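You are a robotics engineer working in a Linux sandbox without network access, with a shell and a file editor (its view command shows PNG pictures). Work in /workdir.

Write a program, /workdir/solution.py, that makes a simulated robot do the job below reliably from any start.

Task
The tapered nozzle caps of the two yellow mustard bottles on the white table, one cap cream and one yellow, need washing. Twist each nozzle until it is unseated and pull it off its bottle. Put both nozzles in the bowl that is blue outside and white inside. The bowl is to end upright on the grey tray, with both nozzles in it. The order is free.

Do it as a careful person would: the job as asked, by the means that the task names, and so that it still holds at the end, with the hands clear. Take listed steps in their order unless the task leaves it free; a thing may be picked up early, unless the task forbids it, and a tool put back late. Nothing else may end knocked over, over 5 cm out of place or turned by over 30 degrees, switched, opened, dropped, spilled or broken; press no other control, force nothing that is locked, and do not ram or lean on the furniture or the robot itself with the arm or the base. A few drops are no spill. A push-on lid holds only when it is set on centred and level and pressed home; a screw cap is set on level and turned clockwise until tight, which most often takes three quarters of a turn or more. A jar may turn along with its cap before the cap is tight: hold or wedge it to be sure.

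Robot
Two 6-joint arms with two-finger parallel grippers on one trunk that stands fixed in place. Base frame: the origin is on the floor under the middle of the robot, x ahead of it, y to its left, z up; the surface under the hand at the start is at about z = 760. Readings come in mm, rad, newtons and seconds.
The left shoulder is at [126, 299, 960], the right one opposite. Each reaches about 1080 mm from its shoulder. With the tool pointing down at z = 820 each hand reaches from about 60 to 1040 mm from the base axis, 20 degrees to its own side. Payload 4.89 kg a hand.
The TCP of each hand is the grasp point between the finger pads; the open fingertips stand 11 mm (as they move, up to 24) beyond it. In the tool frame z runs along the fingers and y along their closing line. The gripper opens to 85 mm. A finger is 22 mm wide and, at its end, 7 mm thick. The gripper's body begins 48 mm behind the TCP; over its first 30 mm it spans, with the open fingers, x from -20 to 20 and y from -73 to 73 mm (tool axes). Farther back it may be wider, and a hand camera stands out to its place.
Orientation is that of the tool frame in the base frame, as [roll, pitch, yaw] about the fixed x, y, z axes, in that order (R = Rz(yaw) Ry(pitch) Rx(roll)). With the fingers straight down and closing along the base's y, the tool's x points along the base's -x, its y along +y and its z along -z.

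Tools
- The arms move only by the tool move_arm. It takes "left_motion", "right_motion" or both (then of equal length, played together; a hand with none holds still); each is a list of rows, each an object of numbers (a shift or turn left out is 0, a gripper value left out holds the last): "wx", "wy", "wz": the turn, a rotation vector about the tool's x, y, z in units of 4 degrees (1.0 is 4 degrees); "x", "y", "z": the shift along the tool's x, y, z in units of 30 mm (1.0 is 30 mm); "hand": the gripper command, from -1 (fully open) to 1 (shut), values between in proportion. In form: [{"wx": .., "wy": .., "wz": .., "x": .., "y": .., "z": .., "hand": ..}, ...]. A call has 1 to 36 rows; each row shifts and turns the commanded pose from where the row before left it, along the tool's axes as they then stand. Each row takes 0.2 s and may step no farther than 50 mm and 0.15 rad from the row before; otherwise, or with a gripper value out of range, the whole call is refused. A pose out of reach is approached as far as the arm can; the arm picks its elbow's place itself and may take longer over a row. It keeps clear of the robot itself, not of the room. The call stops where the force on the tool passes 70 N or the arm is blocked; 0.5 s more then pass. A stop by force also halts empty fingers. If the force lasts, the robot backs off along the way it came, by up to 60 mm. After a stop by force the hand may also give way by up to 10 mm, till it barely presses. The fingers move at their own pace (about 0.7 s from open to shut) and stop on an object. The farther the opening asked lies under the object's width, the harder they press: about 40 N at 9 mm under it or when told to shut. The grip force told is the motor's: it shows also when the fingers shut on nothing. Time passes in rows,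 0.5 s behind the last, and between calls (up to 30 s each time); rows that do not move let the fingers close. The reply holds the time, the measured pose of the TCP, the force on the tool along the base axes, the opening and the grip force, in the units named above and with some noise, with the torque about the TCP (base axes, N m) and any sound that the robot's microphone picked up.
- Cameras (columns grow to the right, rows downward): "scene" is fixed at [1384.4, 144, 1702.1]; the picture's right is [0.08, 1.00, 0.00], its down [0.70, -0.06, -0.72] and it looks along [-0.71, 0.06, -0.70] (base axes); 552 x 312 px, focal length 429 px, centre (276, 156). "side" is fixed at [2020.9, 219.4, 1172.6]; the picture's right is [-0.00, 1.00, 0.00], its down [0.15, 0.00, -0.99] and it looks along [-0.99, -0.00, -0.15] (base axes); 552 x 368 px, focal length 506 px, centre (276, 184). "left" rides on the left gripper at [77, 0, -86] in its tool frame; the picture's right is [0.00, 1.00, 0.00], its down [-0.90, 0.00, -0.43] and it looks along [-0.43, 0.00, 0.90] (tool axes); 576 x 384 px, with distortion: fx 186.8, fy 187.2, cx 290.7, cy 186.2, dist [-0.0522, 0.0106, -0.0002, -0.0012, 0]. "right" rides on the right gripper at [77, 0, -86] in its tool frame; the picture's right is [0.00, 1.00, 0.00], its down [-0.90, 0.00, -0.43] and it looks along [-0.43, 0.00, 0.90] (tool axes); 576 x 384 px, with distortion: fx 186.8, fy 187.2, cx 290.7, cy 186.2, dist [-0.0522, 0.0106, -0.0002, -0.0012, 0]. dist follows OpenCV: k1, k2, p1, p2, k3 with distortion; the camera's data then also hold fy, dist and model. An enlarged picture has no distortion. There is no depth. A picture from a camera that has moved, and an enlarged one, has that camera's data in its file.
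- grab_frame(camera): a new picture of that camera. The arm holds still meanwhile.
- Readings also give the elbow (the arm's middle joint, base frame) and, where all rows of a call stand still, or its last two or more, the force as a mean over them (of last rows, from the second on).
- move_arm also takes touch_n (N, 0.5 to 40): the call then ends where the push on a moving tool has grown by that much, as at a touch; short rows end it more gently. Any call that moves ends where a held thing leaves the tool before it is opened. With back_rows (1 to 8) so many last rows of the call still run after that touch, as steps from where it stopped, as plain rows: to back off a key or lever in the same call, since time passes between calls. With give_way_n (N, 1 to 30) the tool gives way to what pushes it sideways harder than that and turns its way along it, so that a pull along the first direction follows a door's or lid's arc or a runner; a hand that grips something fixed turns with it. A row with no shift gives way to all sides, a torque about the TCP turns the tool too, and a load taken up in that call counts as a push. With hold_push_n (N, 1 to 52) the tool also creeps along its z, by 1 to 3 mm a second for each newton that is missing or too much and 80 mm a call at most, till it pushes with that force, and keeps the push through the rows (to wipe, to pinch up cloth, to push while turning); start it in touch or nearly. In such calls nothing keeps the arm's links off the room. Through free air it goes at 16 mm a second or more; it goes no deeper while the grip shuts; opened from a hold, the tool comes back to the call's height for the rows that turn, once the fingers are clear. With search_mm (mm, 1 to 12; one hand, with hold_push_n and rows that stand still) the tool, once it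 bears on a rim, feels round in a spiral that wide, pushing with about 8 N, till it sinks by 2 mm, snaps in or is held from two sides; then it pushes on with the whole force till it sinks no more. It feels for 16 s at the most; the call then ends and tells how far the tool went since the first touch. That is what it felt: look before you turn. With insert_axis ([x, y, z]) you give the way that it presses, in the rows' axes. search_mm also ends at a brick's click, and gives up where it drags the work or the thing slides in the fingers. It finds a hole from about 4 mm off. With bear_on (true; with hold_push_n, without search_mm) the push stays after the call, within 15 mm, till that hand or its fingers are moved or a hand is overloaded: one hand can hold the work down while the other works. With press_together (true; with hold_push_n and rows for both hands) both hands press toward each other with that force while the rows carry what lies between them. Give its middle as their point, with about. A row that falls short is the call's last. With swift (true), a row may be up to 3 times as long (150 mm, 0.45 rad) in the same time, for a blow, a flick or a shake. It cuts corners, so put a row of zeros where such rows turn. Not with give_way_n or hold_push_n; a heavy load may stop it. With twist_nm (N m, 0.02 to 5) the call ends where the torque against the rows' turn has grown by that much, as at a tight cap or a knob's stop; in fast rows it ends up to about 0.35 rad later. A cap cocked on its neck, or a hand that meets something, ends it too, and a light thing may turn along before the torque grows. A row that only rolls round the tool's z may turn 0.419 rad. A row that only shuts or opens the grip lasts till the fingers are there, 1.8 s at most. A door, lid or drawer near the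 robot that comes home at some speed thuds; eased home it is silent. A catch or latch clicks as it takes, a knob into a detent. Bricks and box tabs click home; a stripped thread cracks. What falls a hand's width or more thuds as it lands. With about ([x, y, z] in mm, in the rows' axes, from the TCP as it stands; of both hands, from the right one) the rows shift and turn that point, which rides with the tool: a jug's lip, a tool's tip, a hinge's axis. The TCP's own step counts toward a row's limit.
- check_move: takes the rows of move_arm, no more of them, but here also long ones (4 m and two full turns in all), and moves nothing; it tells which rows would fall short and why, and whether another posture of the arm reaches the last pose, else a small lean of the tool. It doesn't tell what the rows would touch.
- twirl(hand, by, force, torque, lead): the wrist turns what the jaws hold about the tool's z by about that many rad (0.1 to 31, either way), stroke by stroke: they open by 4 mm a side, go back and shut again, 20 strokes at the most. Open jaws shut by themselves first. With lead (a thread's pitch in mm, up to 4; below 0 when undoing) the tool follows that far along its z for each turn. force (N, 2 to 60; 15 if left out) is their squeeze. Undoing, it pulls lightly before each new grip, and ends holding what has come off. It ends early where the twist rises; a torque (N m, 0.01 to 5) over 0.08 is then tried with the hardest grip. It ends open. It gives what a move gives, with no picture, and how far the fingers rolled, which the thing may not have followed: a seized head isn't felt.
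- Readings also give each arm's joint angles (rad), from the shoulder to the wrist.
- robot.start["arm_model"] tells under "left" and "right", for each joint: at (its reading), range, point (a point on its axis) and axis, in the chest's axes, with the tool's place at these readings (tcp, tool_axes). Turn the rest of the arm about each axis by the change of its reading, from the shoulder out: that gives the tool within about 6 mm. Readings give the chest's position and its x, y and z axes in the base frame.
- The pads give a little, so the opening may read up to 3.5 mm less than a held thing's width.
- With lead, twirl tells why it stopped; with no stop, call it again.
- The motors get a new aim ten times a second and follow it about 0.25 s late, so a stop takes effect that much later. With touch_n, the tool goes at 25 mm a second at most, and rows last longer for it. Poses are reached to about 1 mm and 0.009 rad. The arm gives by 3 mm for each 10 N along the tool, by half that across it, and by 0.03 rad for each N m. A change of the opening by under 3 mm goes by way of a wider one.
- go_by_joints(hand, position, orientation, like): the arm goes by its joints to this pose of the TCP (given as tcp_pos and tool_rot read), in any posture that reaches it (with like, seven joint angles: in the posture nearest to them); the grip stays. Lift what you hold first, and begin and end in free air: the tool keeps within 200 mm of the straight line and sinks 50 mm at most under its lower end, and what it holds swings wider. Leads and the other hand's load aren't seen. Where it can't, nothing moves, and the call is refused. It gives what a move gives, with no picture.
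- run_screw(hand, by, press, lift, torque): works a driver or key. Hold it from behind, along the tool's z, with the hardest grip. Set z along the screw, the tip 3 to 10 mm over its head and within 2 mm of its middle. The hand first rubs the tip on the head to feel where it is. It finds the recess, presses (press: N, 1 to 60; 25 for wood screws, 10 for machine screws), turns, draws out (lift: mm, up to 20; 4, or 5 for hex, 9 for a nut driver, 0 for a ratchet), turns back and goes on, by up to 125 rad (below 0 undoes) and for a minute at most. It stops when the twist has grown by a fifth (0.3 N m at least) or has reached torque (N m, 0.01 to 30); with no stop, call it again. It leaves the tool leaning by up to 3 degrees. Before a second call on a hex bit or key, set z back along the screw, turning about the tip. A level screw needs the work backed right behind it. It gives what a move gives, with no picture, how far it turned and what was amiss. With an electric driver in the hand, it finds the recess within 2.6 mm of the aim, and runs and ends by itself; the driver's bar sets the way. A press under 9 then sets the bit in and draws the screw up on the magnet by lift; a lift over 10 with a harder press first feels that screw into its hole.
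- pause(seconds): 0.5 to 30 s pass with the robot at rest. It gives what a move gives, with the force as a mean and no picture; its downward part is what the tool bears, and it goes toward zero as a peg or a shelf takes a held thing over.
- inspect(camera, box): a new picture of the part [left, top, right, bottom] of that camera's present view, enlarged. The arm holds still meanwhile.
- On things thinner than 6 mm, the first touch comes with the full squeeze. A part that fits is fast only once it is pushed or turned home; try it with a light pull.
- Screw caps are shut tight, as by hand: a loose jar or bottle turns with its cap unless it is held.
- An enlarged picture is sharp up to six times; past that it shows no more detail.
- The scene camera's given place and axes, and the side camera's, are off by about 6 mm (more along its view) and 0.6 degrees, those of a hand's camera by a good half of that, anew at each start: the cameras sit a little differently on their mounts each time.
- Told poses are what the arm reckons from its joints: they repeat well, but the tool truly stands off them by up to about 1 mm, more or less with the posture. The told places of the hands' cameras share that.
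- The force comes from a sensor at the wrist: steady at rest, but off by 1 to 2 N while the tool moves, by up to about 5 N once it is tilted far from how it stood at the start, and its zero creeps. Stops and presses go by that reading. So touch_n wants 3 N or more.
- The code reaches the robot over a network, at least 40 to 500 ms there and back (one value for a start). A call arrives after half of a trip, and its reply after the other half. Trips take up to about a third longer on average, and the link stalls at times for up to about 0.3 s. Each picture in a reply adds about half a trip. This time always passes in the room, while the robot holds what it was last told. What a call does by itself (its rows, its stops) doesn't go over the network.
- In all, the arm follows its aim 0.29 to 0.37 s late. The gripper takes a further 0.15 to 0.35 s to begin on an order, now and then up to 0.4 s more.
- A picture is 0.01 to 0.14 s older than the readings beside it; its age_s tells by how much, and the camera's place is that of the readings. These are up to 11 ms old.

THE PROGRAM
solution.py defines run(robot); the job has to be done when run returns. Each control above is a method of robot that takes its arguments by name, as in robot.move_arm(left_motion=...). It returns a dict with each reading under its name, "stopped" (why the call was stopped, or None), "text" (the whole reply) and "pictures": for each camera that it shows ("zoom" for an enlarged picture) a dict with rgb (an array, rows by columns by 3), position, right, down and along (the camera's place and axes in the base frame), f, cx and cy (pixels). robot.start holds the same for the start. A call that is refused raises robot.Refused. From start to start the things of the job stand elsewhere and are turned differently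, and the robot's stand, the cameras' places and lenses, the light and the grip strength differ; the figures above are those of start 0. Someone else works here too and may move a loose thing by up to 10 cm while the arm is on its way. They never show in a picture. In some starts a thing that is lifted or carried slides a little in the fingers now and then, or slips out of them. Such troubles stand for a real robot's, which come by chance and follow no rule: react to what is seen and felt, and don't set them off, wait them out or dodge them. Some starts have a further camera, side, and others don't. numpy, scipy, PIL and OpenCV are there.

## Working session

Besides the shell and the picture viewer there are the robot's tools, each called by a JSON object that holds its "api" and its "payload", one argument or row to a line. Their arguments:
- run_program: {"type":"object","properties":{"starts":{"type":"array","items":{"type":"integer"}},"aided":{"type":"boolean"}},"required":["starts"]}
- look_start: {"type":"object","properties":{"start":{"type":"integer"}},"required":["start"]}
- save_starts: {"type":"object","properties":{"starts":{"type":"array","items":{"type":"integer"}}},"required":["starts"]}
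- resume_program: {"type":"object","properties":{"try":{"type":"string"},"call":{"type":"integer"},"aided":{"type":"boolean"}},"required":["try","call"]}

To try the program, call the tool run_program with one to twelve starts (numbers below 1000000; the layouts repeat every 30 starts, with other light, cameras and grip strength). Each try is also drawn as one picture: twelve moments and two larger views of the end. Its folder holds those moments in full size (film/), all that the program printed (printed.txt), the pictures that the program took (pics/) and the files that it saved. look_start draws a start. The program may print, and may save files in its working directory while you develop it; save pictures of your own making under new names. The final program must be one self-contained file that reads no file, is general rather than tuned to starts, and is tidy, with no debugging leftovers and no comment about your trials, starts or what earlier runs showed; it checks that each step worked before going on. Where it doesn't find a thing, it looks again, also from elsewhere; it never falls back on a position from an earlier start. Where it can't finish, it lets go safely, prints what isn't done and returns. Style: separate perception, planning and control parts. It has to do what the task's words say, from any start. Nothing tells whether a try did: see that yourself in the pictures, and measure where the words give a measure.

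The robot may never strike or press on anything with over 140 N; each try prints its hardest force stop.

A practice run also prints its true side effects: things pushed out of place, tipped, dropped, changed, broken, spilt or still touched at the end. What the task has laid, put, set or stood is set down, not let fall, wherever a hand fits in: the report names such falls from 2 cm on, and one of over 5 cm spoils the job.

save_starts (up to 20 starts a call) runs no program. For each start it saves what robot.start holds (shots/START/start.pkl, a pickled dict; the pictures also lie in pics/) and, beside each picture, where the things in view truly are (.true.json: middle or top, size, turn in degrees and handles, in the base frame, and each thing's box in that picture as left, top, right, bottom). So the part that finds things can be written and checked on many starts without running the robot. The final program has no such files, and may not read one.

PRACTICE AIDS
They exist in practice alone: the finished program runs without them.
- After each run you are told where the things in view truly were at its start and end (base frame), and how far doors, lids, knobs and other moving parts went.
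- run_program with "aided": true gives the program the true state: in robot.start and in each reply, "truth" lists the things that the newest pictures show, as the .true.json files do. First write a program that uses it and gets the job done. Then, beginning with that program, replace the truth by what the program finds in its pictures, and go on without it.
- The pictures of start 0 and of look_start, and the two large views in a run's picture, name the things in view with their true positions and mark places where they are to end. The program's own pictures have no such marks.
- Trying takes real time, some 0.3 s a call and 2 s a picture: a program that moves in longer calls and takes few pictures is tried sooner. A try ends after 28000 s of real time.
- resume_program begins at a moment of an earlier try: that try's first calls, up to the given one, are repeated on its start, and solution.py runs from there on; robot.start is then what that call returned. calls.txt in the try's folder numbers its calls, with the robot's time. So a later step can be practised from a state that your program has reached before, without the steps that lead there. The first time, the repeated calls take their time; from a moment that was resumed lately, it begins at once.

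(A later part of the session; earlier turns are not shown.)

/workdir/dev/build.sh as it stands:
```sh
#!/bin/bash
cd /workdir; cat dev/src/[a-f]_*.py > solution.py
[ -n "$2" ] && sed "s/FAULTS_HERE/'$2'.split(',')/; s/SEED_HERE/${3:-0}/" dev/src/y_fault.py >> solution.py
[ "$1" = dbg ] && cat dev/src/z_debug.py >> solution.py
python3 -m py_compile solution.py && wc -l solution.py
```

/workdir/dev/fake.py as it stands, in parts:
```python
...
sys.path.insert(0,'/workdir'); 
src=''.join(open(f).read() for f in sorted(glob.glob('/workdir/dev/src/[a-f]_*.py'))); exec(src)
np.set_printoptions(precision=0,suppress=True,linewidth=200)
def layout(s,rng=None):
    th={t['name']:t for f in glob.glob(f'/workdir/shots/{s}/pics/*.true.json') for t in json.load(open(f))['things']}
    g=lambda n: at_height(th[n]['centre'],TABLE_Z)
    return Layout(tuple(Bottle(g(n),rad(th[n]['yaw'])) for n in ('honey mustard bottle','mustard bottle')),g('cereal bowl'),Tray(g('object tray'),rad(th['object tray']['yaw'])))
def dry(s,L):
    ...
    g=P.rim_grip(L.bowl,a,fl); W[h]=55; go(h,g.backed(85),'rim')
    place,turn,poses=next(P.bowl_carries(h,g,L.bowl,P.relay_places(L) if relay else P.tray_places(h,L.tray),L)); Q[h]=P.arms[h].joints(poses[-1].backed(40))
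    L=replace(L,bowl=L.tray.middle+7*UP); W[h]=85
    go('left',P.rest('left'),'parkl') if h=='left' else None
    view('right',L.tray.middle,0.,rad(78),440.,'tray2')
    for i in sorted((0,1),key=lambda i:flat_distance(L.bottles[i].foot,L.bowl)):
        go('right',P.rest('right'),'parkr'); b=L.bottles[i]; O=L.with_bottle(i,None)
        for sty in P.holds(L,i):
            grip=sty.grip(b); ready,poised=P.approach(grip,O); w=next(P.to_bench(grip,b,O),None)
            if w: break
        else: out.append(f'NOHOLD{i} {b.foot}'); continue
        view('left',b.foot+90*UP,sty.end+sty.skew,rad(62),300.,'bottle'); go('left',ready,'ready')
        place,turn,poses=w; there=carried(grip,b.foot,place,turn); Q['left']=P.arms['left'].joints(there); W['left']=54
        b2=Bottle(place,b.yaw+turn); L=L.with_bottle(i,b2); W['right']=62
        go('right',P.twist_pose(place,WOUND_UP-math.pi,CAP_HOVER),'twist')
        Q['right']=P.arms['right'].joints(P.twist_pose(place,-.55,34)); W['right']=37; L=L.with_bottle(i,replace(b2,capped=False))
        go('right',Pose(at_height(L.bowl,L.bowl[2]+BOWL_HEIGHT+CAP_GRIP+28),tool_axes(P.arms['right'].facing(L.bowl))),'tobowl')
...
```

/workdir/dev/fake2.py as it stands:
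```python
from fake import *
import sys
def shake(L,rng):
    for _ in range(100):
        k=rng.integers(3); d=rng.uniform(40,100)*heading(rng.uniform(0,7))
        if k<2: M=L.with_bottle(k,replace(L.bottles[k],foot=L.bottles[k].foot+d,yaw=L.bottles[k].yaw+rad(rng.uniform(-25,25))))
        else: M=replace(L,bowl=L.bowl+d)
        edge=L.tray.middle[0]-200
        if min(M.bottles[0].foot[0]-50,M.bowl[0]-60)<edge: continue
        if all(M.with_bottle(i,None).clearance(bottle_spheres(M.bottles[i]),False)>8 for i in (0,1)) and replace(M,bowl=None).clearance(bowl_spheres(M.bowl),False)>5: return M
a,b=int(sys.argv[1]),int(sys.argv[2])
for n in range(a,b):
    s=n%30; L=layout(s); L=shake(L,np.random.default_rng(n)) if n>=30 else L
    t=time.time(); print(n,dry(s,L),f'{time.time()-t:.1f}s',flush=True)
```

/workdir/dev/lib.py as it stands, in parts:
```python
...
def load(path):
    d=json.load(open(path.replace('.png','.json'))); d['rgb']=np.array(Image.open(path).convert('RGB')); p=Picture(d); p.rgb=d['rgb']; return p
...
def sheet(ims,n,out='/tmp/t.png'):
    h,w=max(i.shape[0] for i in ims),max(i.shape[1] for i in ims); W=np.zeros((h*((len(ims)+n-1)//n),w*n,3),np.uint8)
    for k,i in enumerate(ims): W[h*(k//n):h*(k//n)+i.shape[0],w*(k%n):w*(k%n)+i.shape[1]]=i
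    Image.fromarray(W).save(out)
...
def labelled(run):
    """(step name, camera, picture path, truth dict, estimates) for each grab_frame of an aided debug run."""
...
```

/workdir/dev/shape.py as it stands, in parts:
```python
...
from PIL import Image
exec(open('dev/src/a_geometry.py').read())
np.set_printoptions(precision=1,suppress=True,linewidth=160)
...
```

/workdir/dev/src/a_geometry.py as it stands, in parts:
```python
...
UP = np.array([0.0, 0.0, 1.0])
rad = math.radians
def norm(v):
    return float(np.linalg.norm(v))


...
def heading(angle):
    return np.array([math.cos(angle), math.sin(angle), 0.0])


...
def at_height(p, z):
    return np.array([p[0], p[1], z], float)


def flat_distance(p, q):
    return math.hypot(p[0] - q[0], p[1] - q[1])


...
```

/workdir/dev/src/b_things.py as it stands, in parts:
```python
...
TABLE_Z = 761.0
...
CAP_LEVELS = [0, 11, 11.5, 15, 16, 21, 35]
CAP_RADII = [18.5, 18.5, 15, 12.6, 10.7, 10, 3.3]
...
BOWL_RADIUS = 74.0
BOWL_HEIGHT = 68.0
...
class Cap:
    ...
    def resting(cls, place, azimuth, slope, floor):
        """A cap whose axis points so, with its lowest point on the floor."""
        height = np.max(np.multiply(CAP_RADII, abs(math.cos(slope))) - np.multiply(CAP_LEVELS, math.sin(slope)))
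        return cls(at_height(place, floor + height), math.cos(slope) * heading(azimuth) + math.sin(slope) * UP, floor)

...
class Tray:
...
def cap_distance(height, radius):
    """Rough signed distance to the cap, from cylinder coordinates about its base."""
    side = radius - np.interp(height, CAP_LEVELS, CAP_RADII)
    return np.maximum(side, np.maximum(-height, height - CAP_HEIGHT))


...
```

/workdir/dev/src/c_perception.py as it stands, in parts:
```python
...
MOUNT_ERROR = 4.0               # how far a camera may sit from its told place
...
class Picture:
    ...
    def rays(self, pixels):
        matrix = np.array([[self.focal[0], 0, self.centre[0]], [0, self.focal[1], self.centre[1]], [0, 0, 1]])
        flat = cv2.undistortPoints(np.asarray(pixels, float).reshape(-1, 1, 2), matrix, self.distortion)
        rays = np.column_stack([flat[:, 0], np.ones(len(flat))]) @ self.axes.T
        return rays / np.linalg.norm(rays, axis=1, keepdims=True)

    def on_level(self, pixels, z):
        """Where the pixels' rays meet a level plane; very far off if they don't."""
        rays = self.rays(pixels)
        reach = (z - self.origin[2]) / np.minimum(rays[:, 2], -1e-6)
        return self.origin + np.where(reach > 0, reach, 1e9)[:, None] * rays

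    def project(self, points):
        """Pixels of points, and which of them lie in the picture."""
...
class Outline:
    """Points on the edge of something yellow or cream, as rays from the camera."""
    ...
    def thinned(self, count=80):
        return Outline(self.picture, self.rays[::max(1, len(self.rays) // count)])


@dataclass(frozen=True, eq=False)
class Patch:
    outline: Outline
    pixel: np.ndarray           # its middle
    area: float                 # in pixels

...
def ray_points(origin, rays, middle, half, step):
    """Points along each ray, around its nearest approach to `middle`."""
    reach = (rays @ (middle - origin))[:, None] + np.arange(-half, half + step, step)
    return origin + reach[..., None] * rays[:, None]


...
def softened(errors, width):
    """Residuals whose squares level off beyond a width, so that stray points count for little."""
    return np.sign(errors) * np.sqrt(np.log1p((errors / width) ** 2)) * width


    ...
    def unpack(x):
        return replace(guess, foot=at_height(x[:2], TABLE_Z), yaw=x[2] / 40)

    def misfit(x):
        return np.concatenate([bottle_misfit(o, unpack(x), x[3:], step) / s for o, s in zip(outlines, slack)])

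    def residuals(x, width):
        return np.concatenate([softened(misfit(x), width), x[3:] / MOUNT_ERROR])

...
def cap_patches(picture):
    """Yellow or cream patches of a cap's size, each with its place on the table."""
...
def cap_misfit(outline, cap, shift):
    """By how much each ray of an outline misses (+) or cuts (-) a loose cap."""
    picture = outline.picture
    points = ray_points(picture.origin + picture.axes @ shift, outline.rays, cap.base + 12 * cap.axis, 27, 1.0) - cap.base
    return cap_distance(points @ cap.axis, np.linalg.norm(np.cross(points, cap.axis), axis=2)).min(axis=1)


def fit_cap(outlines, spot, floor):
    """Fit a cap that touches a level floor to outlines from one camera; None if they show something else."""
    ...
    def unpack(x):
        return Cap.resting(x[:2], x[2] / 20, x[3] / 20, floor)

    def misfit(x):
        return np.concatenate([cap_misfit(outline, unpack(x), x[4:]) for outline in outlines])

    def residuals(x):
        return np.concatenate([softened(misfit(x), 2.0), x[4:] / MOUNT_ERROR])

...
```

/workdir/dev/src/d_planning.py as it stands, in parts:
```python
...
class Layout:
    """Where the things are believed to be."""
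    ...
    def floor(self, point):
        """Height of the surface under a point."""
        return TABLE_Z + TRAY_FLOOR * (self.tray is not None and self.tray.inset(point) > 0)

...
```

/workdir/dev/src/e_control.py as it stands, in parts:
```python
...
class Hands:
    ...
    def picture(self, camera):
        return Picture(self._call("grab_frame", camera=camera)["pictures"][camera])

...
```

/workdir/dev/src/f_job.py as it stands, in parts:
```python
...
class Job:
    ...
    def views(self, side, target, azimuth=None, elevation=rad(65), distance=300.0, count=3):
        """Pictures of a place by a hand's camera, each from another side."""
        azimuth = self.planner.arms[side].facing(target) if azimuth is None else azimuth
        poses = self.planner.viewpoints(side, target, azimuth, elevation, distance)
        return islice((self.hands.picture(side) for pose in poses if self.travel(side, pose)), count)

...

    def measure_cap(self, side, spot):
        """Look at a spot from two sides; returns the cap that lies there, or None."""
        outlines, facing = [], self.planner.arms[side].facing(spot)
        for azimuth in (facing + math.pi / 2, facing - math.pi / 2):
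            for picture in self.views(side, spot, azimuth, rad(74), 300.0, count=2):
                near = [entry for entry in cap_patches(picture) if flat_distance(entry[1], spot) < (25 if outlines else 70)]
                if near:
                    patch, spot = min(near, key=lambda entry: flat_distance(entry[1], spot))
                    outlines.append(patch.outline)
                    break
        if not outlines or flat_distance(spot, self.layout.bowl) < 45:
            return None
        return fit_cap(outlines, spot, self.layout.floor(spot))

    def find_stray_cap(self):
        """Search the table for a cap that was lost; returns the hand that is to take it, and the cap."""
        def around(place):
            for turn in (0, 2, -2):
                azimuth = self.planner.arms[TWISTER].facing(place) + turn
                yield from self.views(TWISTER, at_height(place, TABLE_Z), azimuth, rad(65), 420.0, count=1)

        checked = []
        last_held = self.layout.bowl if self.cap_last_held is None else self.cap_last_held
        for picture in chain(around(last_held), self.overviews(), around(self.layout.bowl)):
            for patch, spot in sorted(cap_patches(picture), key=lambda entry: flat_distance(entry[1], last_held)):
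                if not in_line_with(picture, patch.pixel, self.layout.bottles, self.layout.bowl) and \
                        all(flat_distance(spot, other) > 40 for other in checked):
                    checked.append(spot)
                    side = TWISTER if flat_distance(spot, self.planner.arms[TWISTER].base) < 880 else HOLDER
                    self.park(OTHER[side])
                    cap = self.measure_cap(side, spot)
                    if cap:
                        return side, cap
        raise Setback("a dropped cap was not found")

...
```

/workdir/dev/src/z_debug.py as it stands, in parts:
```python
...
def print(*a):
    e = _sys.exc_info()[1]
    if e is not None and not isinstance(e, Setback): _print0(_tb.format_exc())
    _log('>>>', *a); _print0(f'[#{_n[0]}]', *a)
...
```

```bash
cd /workdir; export OMP_NUM_THREADS=1 OPENBLAS_NUM_THREADS=1
cat > /tmp/a.py <<'E'
exec(open('/workdir/dev/lib.py').read())
_ls=least_squares; rec=[]
def least_squares(*a,**k):
    r=_ls(*a,**k); rec.append(r); return r
ims=[]
for n in (15,18,20,27):
    run=f'runs/012_start{n}'
    L=labelled(run); M=[x for x in L if x[0].startswith('measure_cap')]; A=[x for x in L if x[0].startswith('around')]
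    spot=np.array([float(v) for v in re.findall(r"est cap \(array\(\[(.*?)\]\)",open(run+'/log.txt').read())[0].split(',')]); outs=[]
    for x in M[:2]+A[:1]:
        p=load(x[2]); near=[n for n in cap_patches(p) if flat_distance(n[1],spot)<30]
        if near:
            outs.append(near[0][0].outline); (u,v),_=p.project(spot); u,v=int(u),int(v)
            im=cv2.resize(np.pad(p.rgb,((30,30),(30,30),(0,0)))[v:v+60,u:u+60],None,fx=4,fy=4,interpolation=cv2.INTER_CUBIC)
            for a,b in p.project(p.origin+300*outs[-1].rays)[0]: cv2.circle(im,(int((a-u+30.5)*4),int((b-v+30.5)*4)),1,(255,0,0),-1)
            ims.append(im)
    for o in (outs[:2],outs):
        rec.clear(); fit_cap(o,spot,765)
        print(n,len(o),[(round(r.cost),round(90-math.degrees(math.asin(math.sin(r.x[3]/20)))),r.x[4:].round().tolist()) for r in sorted(rec,key=lambda r:r.cost)[:6]])
sheet(ims,6)
E
python3 /tmp/a.py
```

```text
15 2 [(110, 32, [0.0, 1.0, -4.0]), (112, 129, [1.0, 0.0, 1.0]), (121, 40, [1.0, 0.0, -2.0]), (124, 58, [0.0, 2.0, 1.0]), (124, 50, [0.0, 2.0, -1.0]), (129, 137, [-0.0, 3.0, -6.0])]
15 3 [(183, 145, [-0.0, 7.0, -14.0]), (196, 147, [-0.0, 8.0, -14.0]), (213, 57, [-0.0, 5.0, -7.0]), (241, 52, [-1.0, 6.0, -9.0]), (242, 53, [-1.0, 6.0, -11.0]), (251, 4, [0.0, -1.0, -4.0])]
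18 2 [(104, 45, [-2.0, 1.0, -3.0]), (113, 55, [-3.0, 2.0, -3.0]), (117, 142, [-3.0, 4.0, -8.0]), (118, 134, [-2.0, 0.0, -1.0]), (135, 14, [-2.0, -3.0, -1.0]), (137, 125, [-1.0, -3.0, 2.0])]
18 2 [(104, 45, [-2.0, 1.0, -3.0]), (113, 55, [-3.0, 2.0, -3.0]), (117, 142, [-3.0, 4.0, -8.0]), (118, 134, [-2.0, 0.0, -1.0]), (135, 14, [-2.0, -3.0, -1.0]), (137, 125, [-1.0, -3.0, 2.0])]
20 2 [(104, 132, [3.0, 2.0, -9.0]), (112, 42, [3.0, 2.0, -10.0]), (134, 52, [2.0, 2.0, -10.0]), (134, 5, [2.0, -3.0, -4.0]), (139, 56, [2.0, 1.0, -4.0]), (153, 142, [3.0, 3.0, -6.0])]
20 3 [(47, 129, [3.0, 1.0, -12.0]), (187, 54, [3.0, 3.0, -11.0]), (195, 44, [3.0, 4.0, -14.0]), (200, 55, [3.0, 2.0, -7.0]), (226, 4, [3.0, -4.0, -3.0]), (233, 137, [2.0, 4.0, -12.0])]
27 2 [(51, 135, [-1.0, 4.0, -12.0]), (107, 62, [-2.0, 3.0, -5.0]), (132, 55, [-0.0, 3.0, -6.0]), (148, 8, [-1.0, -2.0, -1.0]), (159, 137, [-2.0, 3.0, -4.0]), (167, 132, [-1.0, 2.0, -2.0])]
27 2 [(51, 135, [-1.0, 4.0, -12.0]), (107, 62, [-2.0, 3.0, -5.0]), (132, 55, [-0.0, 3.0, -6.0]), (148, 8, [-1.0, -2.0, -1.0]), (159, 137, [-2.0, 3.0, -4.0]), (167, 132, [-1.0, 2.0, -2.0])]
```

View /tmp/t.png

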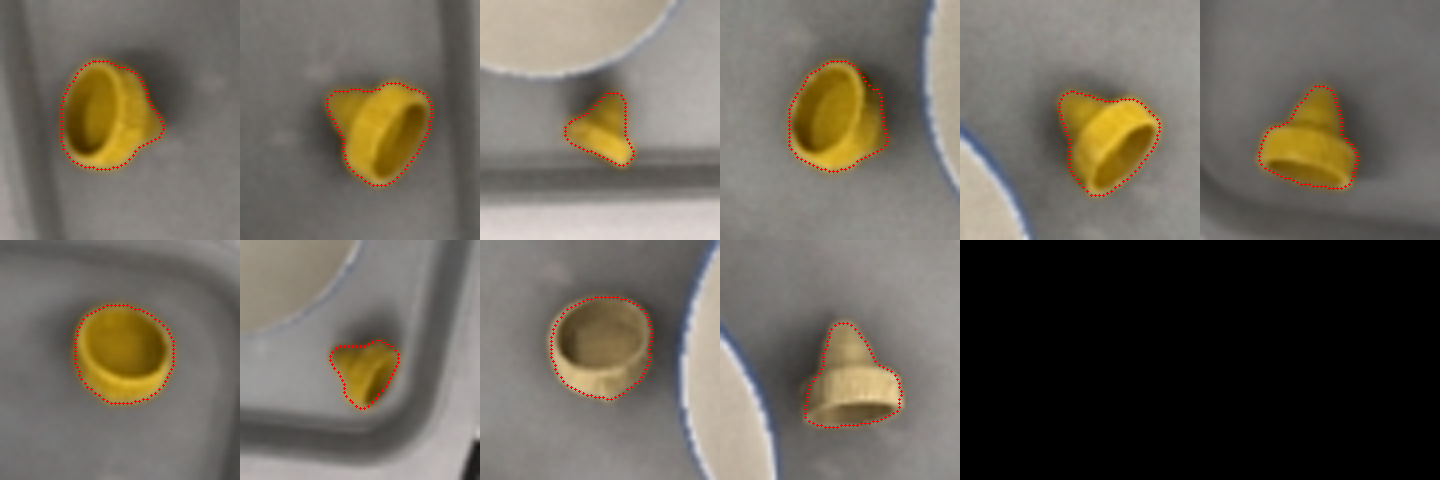

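```bash
cd /workdir; export OMP_NUM_THREADS=1 OPENBLAS_NUM_THREADS=1
cat > dev/capdata.py <<'E'
exec(open('/workdir/dev/lib.py').read())
def capdata(pattern='runs/012_*'):
    D=[]
    for run in sorted(glob.glob(pattern)):
        L=labelled(run); M=[x for x in L if x[0].startswith('measure_cap')]
        ests=re.findall(r"est cap \(array\(\[(.*?)\]\)",open(run+'/log.txt').read())
        for k,e in [(0,ests[0])]+([(2,ests[1])] if run.endswith('18') else []):
            spot=np.array([float(v) for v in e.split(',')]); outs=[]
            for x in M[k:k+2]:
                p=load(x[2]); near=[n for n in cap_patches(p) if flat_distance(n[1],spot)<30]
                if near: outs.append(near[0][0].outline)
            tr=M[k][3]; true=min(tr['caps'][-4:],key=lambda c:flat_distance(c[0],spot))
            tray=Tray(at_height(tr['object'][0],TABLE_Z),rad(tr['object'][1])); lay=Layout((),at_height(tr['cereal'][0],TABLE_Z+4),tray)
            D.append((run[-2:],outs,true[0]+0.5,float(true[2]),lay))
    return D
E
cat > /tmp/a.py <<'E'
exec(open('/workdir/dev/capdata.py').read())
D=[d for d in capdata() if len(d[1])==2]
def mk(d,x):
    t=rad(d[3]); ax=math.sin(t)*heading(x[0]/20)+math.cos(t)*UP
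    return Cap(d[2]+[x[1],x[2],0]-17.3*ax,ax,0)
def res(d,x): return np.concatenate([cap_misfit(o.thinned(50),mk(d,x),x[3:6]) for o in d[1]])
X=[]
for d in D:
    f=min((least_squares(lambda x:np.r_[res(d,x),x[1:]/3],[20*rad(a),0,0,0,0,0],diff_step=None,max_nfev=30) for a in range(0,360,60)),key=lambda f:f.cost)
    X.append(f.x); r=res(d,f.x); print(d[0],d[3],round(f.cost),f.x[1:],'mean %.2f sd %.2f'%(r.mean(),r.std()))
# residual against height along the axis
H=[];R=[]
for d,x in zip(D,X):
    cap=mk(d,x)
    for o in d[1]:
        p=o.picture; pts=ray_points(p.origin+p.axes@x[3:],o.rays,cap.base+12*cap.axis,27,0.25)-cap.base
        h=pts@cap.axis; r=np.linalg.norm(np.cross(pts,cap.axis),axis=2); k=cap_distance(h,r).argmin(1); i=np.arange(len(k))
        H+=list(h[i,k]); R+=list(r[i,k])
H=np.array(H);R=np.array(R)
im=np.full((500,800,3),255,np.uint8)
for h,r in zip(H,R): cv2.circle(im,(int(80+h*18),int(450-r*18)),1,(0,0,255),-1)
cv2.polylines(im,[np.int32([(80+h*18,450-r*18) for h,r in zip([0]+CAP_LEVELS,[0]+CAP_RADII)])],False,(255,0,0))
for h in range(0,40,5): cv2.putText(im,str(h),(75+h*18,480),0,0.5,(0,0,0)); cv2.putText(im,str(h),(10,455-h*18),0,0.5,(0,0,0))
sheet([im],1)
E
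python3 /tmp/a.py
```

```text
15 123.0 18 [ 0.5 -0.7 -0.4 -0.7  1.5] mean 0.03 sd 0.48
16 0.0 24 [ -0.3   0.6  -1.5   3.8 -11.9] mean -0.26 sd 0.49
17 0.0 9 [-0.5 -0.9 -2.6  2.2 -0.5] mean -0.03 sd 0.34
18 123.0 23 [-0.9  0.2 -3.3 -2.3  0.4] mean 0.01 sd 0.54
18 57.0 34 [-0.2 -1.6 -3.3  0.7 -7.6] mean -0.07 sd 0.64
20 123.0 15 [-0.1 -1.5  2.6 -1.5 -6. ] mean -0.08 sd 0.40
21 0.0 3 [-1.6  0.9  0.2 -0.8 -2.3] mean -0.07 sd 0.31
23 0.0 8 [-0.6  0.3  0.9  1.8 -4.6] mean -0.10 sd 0.33
24 123.0 18 [-0.1 -0.7 -1.2 -1.   3.3] mean 0.03 sd 0.48
25 0.0 9 [ 0.8 -1.4 -0.5  3.5  1.2] mean -0.01 sd 0.34
27 123.0 21 [-1.3  0.2 -1.2 -0.7 -4.1] mean -0.05 sd 0.51
28 0.0 15 [ 0.1 -0.5 -0.7 -2.1 -7.7] mean -0.10 sd 0.40
```

View /tmp/t.png

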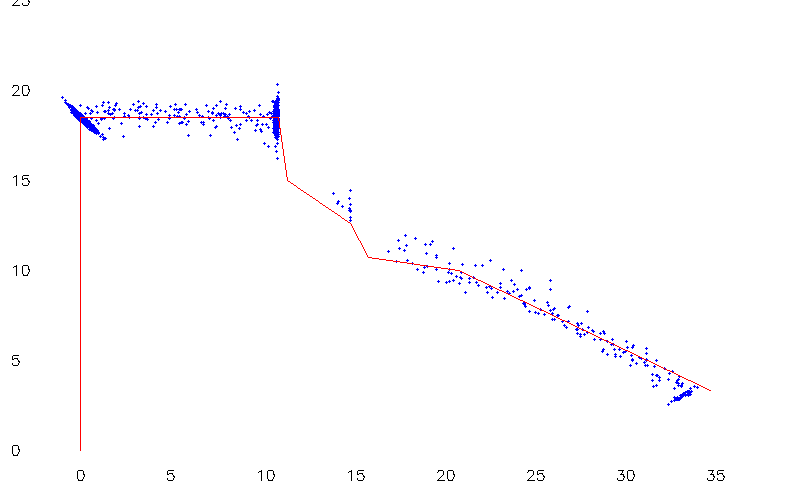

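```bash
cd /workdir; export OMP_NUM_THREADS=1 OPENBLAS_NUM_THREADS=1
cat > dev/ed.py <<'E'
def sub(p, old, new):
    s=open(p).read(); assert old in s, (p, old); open(p,'w').write(s.replace(old,new))
def between(p, a, b, new):
    s=open(p).read(); i=s.index(a); j=s.index(b,i) if b else len(s); open(p,'w').write(s[:i]+new+s[j:])
A,B,C,D,E,F,Z=['/workdir/dev/src/'+n for n in ('a_geometry.py','b_things.py','c_perception.py','d_planning.py','e_control.py','f_job.py','z_debug.py')]
E
python3 - <<'E'
exec(open('dev/ed.py').read())
between(B,"    def resting(","    def surface",'''    def resting(cls, place, azimuth, slope, floor):
        """A cap with its collar over a place, its axis pointing so, and its lowest point on the floor."""
        axis = math.cos(slope) * heading(azimuth) + math.sin(slope) * UP
        height = np.max(np.multiply(CAP_RADII, abs(math.cos(slope))) - np.multiply(CAP_LEVELS, math.sin(slope)))
        return cls(at_height(place - 10 * axis[:2], floor + height), axis, floor)

''')
between(C,"    def residuals(x):\n        return np.concatenate([softened(misfit(x), 2.0)",None,'''    def residuals(x):
        return np.concatenate([softened(misfit(x), 3.0), x[4:] / MOUNT_ERROR])

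    def slopes(x):
        return np.column_stack([residuals(x + step) - residuals(x - step) for step in 0.5 * np.eye(len(x))])

    seeds = [(0, 80)] + [(azimuth, slope) for slope in (-30, 30) for azimuth in range(0, 360, 72)]
    fits = [least_squares(residuals, [*spot[:2], *20 * np.radians(seed), 0, 0, 0], slopes, max_nfev=15, ftol=1e-2) for seed in seeds]
    best = min(fits, key=lambda fit: fit.cost).x
    return unpack(best) if np.mean(np.abs(misfit(best)) < 3) > 0.7 else None
''')
E
cat > /tmp/a.py <<'E'
exec(open('/workdir/dev/capdata.py').read())
_ls=least_squares; rec=[]
def least_squares(*a,**k):
    r=_ls(*a,**k); rec.append(r); return r
for n,outs,c,tilt,lay in capdata():
    spot=outs[0].picture.on_level(outs[0].picture.project(outs[0].picture.origin+300*outs[0].rays.mean(0))[0],TABLE_Z+16)[0]
    rec.clear(); t0=time.time(); cap=fit_cap(outs,spot,lay.floor(spot))
    print(n,len(outs),cap.base+17.3*cap.axis-c,tilt,'%.1fs'%(time.time()-t0),[(round(r.cost),round(90-math.degrees(math.asin(math.sin(r.x[3]/20))))) for r in sorted(rec,key=lambda r:r.cost)[:7]])
E
python3 /tmp/a.py
```

```text
15 2 [ 0.5 -0.8  0.5] 123.0 0.7s [(9, 126), (119, 138), (135, 39), (138, 49), (145, 29), (146, 28), (159, 146)]
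16 2 [-0.2 -1.5  0.7] 0.0 0.7s [(18, 10), (19, 9), (23, 27), (25, 22), (25, 16), (29, 33), (30, 144)]
17 2 [ 0.3 -3.8  4.9] 0.0 1.0s [(7, 15), (7, 15), (8, 16), (8, 11), (9, 21), (10, 23), (21, 163)]
18 2 [-0.8  0.   0.7] 123.0 0.7s [(16, 127), (125, 57), (145, 136), (157, 32), (158, 29), (168, 8), (168, 146)]
18 2 [-0.3 -1.6  0.6] 57.0 0.9s [(29, 55), (29, 55), (96, 132), (97, 134), (121, 135), (122, 138), (143, 28)]
19 1 [-6.3 -8.7  5. ] 0.0 0.3s [(3, 32), (3, 17), (4, 4), (4, 44), (6, 25), (6, 127), (7, 36)]
20 2 [-0.2 -1.4  0.3] 123.0 0.7s [(11, 125), (11, 124), (130, 62), (159, 17), (163, 18), (169, 55), (184, 158)]
21 2 [0.2 3.6 2.6] 0.0 0.4s [(2, 18), (3, 14), (3, 11), (6, 139), (7, 28), (8, 147), (9, 34)]
23 2 [ 0.6 -2.2  1.3] 0.0 0.8s [(5, 12), (6, 17), (7, 3), (8, 19), (9, 22), (11, 22), (19, 161)]
24 2 [-0.1 -0.5  0.5] 123.0 0.7s [(13, 126), (129, 42), (131, 31), (172, 30), (178, 26), (181, 155), (182, 49)]
25 2 [ 2.  -4.5  2.1] 0.0 0.9s [(6, 16), (7, 16), (7, 8), (8, 21), (8, 19), (9, 22), (17, 159)]
27 2 [-1.3  0.2  0.2] 123.0 0.7s [(18, 124), (19, 124), (130, 44), (171, 17), (171, 15), (172, 61), (189, 160)]
28 2 [0.9 2.4 5. ] 0.0 1.0s [(9, 15), (9, 14), (11, 16), (13, 19), (13, 4), (14, 22), (27, 159)]
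```

```bash
cd /workdir; export OMP_NUM_THREADS=1 OPENBLAS_NUM_THREADS=1
python3 - <<'E'
exec(open('dev/ed.py').read())
sub(C,'''        return np.concatenate([softened(misfit(x), 3.0), x[4:] / MOUNT_ERROR])

    def slopes''','''        cap = unpack(x)
        raised = cap.base[2] + 10 * cap.axis[2] - floor - 8      # in doubt, it rests low
        return np.concatenate([softened(misfit(x), 3.0), x[4:] / MOUNT_ERROR, [0.55 * raised]])

    def slopes''')
sub(C,'''        return Outline(self.picture, self.rays[::max(1, len(self.rays) // count)])
''','''        return Outline(self.picture, self.rays[::max(1, len(self.rays) // count)])

    def clear_of_bowl(self, foot):
        """Without the edges that the bowl's rim may have made."""
        origin = self.picture.origin
        crossings = origin + (foot[2] + BOWL_HEIGHT - origin[2]) / self.rays[:, 2:] * self.rays
        return Outline(self.picture, self.rays[np.linalg.norm((crossings - foot)[:, :2], axis=1) > BOWL_RADIUS + 6])
''')
between(F,"    def measure_cap(","    def find_stray_cap",'''    def measure_cap(self, side, spot):
        """Look at a spot from three sides; returns the cap that lies there, or None."""
        outlines, facing = [], self.planner.arms[side].facing(spot)
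        for turn in np.radians([-110, 0, 110]):
            for picture in self.views(side, spot, facing + turn, rad(66), 300.0, count=1):
                near = [entry for entry in cap_patches(picture) if flat_distance(entry[1], spot) < (30 if outlines else 70)]
                if near:
                    patch, spot = min(near, key=lambda entry: flat_distance(entry[1], spot))
                    outlines.append(patch.outline.clear_of_bowl(self.layout.bowl))
        outlines = [outline for outline in outlines if len(outline.rays) > 12]
        return fit_cap(outlines, spot, self.layout.floor(spot)) if outlines else None

''')
E
python3 /tmp/a.py | cut -c1-110; sed -i 's/ready,poised=P.approach(grip,O)/ready,poised=next(P.clear_approaches(grip,O))/' dev/fake.py; timeout 500 python3 dev/fake2.py 0 12 2>&1 | tail -14;  dev/build.sh dbg cap,bowl,bottle 2
```

```text
15 2 [ 0.5 -0.8  0.5] 123.0 0.7s [(22, 125), (147, 135), (152, 32), (155, 49), (158, 23), (162, 29), (175, 8)]
16 2 [-0.4  0.6 -2.1] 0.0 0.7s [(18, 0), (18, 0), (18, 0), (20, 7), (22, 6), (36, 26), (61, 143)]
17 2 [-0.2 -0.8  1.3] 0.0 1.1s [(10, 2), (11, 7), (11, 8), (11, 10), (12, 11), (12, 12), (58, 148)]
18 2 [-0.8  0.   0.5] 123.0 0.8s [(28, 125), (150, 57), (168, 135), (169, 4), (170, 5), (172, 31), (174, 30)]
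18 2 [-0.3 -1.5  0.6] 57.0 0.9s [(54, 55), (113, 129), (115, 130), (137, 130), (140, 135), (157, 28), (165, 6)
19 1 [-0.9  0.5 -2.1] 0.0 0.4s [(4, 0), (4, 0), (4, 0), (4, 1), (4, 0), (4, 2), (20, 122)]
20 2 [-0.1 -1.5  0.1] 123.0 0.8s [(23, 124), (23, 124), (157, 63), (171, 15), (188, 2), (190, 11), (194, 55)]
21 2 [-1.6  0.8 -2.2] 0.0 0.5s [(3, 0), (3, 0), (3, 0), (3, 0), (3, 1), (5, 8), (25, 124)]
23 2 [-0.6  0.2 -2.2] 0.0 1.0s [(8, 0), (8, 0), (9, 7), (9, 6), (10, 5), (10, 7), (52, 145)]
24 2 [-0.1 -0.6  0.4] 123.0 0.9s [(26, 125), (27, 125), (147, 31), (152, 40), (179, 10), (185, 29), (188, 4)]
25 2 [ 1.2 -1.6 -1.6] 0.0 1.1s [(9, 2), (10, 8), (10, 8), (11, 12), (13, 11), (14, 13), (56, 145)]
27 2 [-1.3  0.2  0. ] 123.0 0.7s [(30, 123), (30, 124), (153, 44), (171, 15), (179, 16), (186, 4), (198, 62)]
28 2 [ 1.  -3.   4.4] 0.0 1.1s [(14, 12), (14, 0), (15, 13), (16, 11), (16, 12), (20, 15), (64, 146)]
0 bowl r 300 1  | [912. 320.] az-90 sk0 ->[710. 120.] t0 back 0 0 | [609. 627.] az-78 sk0 ->[590. 240.] t0 back 0 0 0.3s
1 bowl r 140 -1  | [473. 309.] az23 sk0 ->[560. 240.] t0 back 0 0 | [838. 246.] az-90 sk0 ->[710. 120.] t0 back 0 0 0.2s
2 bowl r 300 1  | [912. 260.] az-90 sk0 ->[740.  60.] t0 back 0 0 | [591. 546.] az-122 sk0 ->[590. 240.] t0 back 0 0 0.3s
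3 bowl r 300 1  | [659. 361.] az-103 sk0 ->[590. 240.] t0 back 0 0 | [962. 330.] az-90 sk5 SLANT ->[680.  60.] t0 back 0 4 0.3s
4 bowl l 260 1  | [862. 442.] az-90 sk0 ->[650. 180.] t0 back 0 0 | [404. 675.] az-64 sk0 ->[590. 240.] t0 back 0 0 0.3s
5 bowl r 280 1  | [912. 229.] az-90 sk0 ->[710. 120.] t0 back 0 0 | [585. 573.] az-2 sk0 ->[590. 240.] t0 back 0 0 0.3s
6 bowl r 300 1  | [912. 241.] az-90 sk0 ->[740.  60.] t0 back 0 0 | [525. 444.] az172 sk-5 ->[590. 240.] t-167 back 0 -0 1.6s
7 bowl r 140 -1  | [843. 196.] az-90 sk0 ->[710. 120.] t0 back 0 0 | [471. 363.] az23 sk5 ->[560. 240.] t0 back 0 4 0.3s
8 bowl r 140 -1  | [927. 196.] az-90 sk0 ->[770.  30.] t0 back 0 0 | [504. 535.] az-106 sk0 ->[590. 240.] t0 back 0 0 0.3s
9 bowl l 140 -1  | [912. 432.] az-90 sk0 SLANT ->[650. 180.] t0 back 0 0 | [534. 797.] az30 sk0 ->[590. 240.] t0 back 0 0 0.3s
10 bowl r 140 -1  | [912. 388.] az-90 sk0 SLANT ->[680. 150.] t0 back 0 0 | [541. 608.] az-68 sk0 ->[590. 240.] t0 back 0 0 0.3s
11 bowl l 260 1  | [912. 358.] az-90 sk0 SLANT ->[680. 150.] t0 back 0 0 | [487. 559.] az-161 sk-15 ->[590. 240.] t-184 back 0 -8 2.2s
1852 solution.py
```

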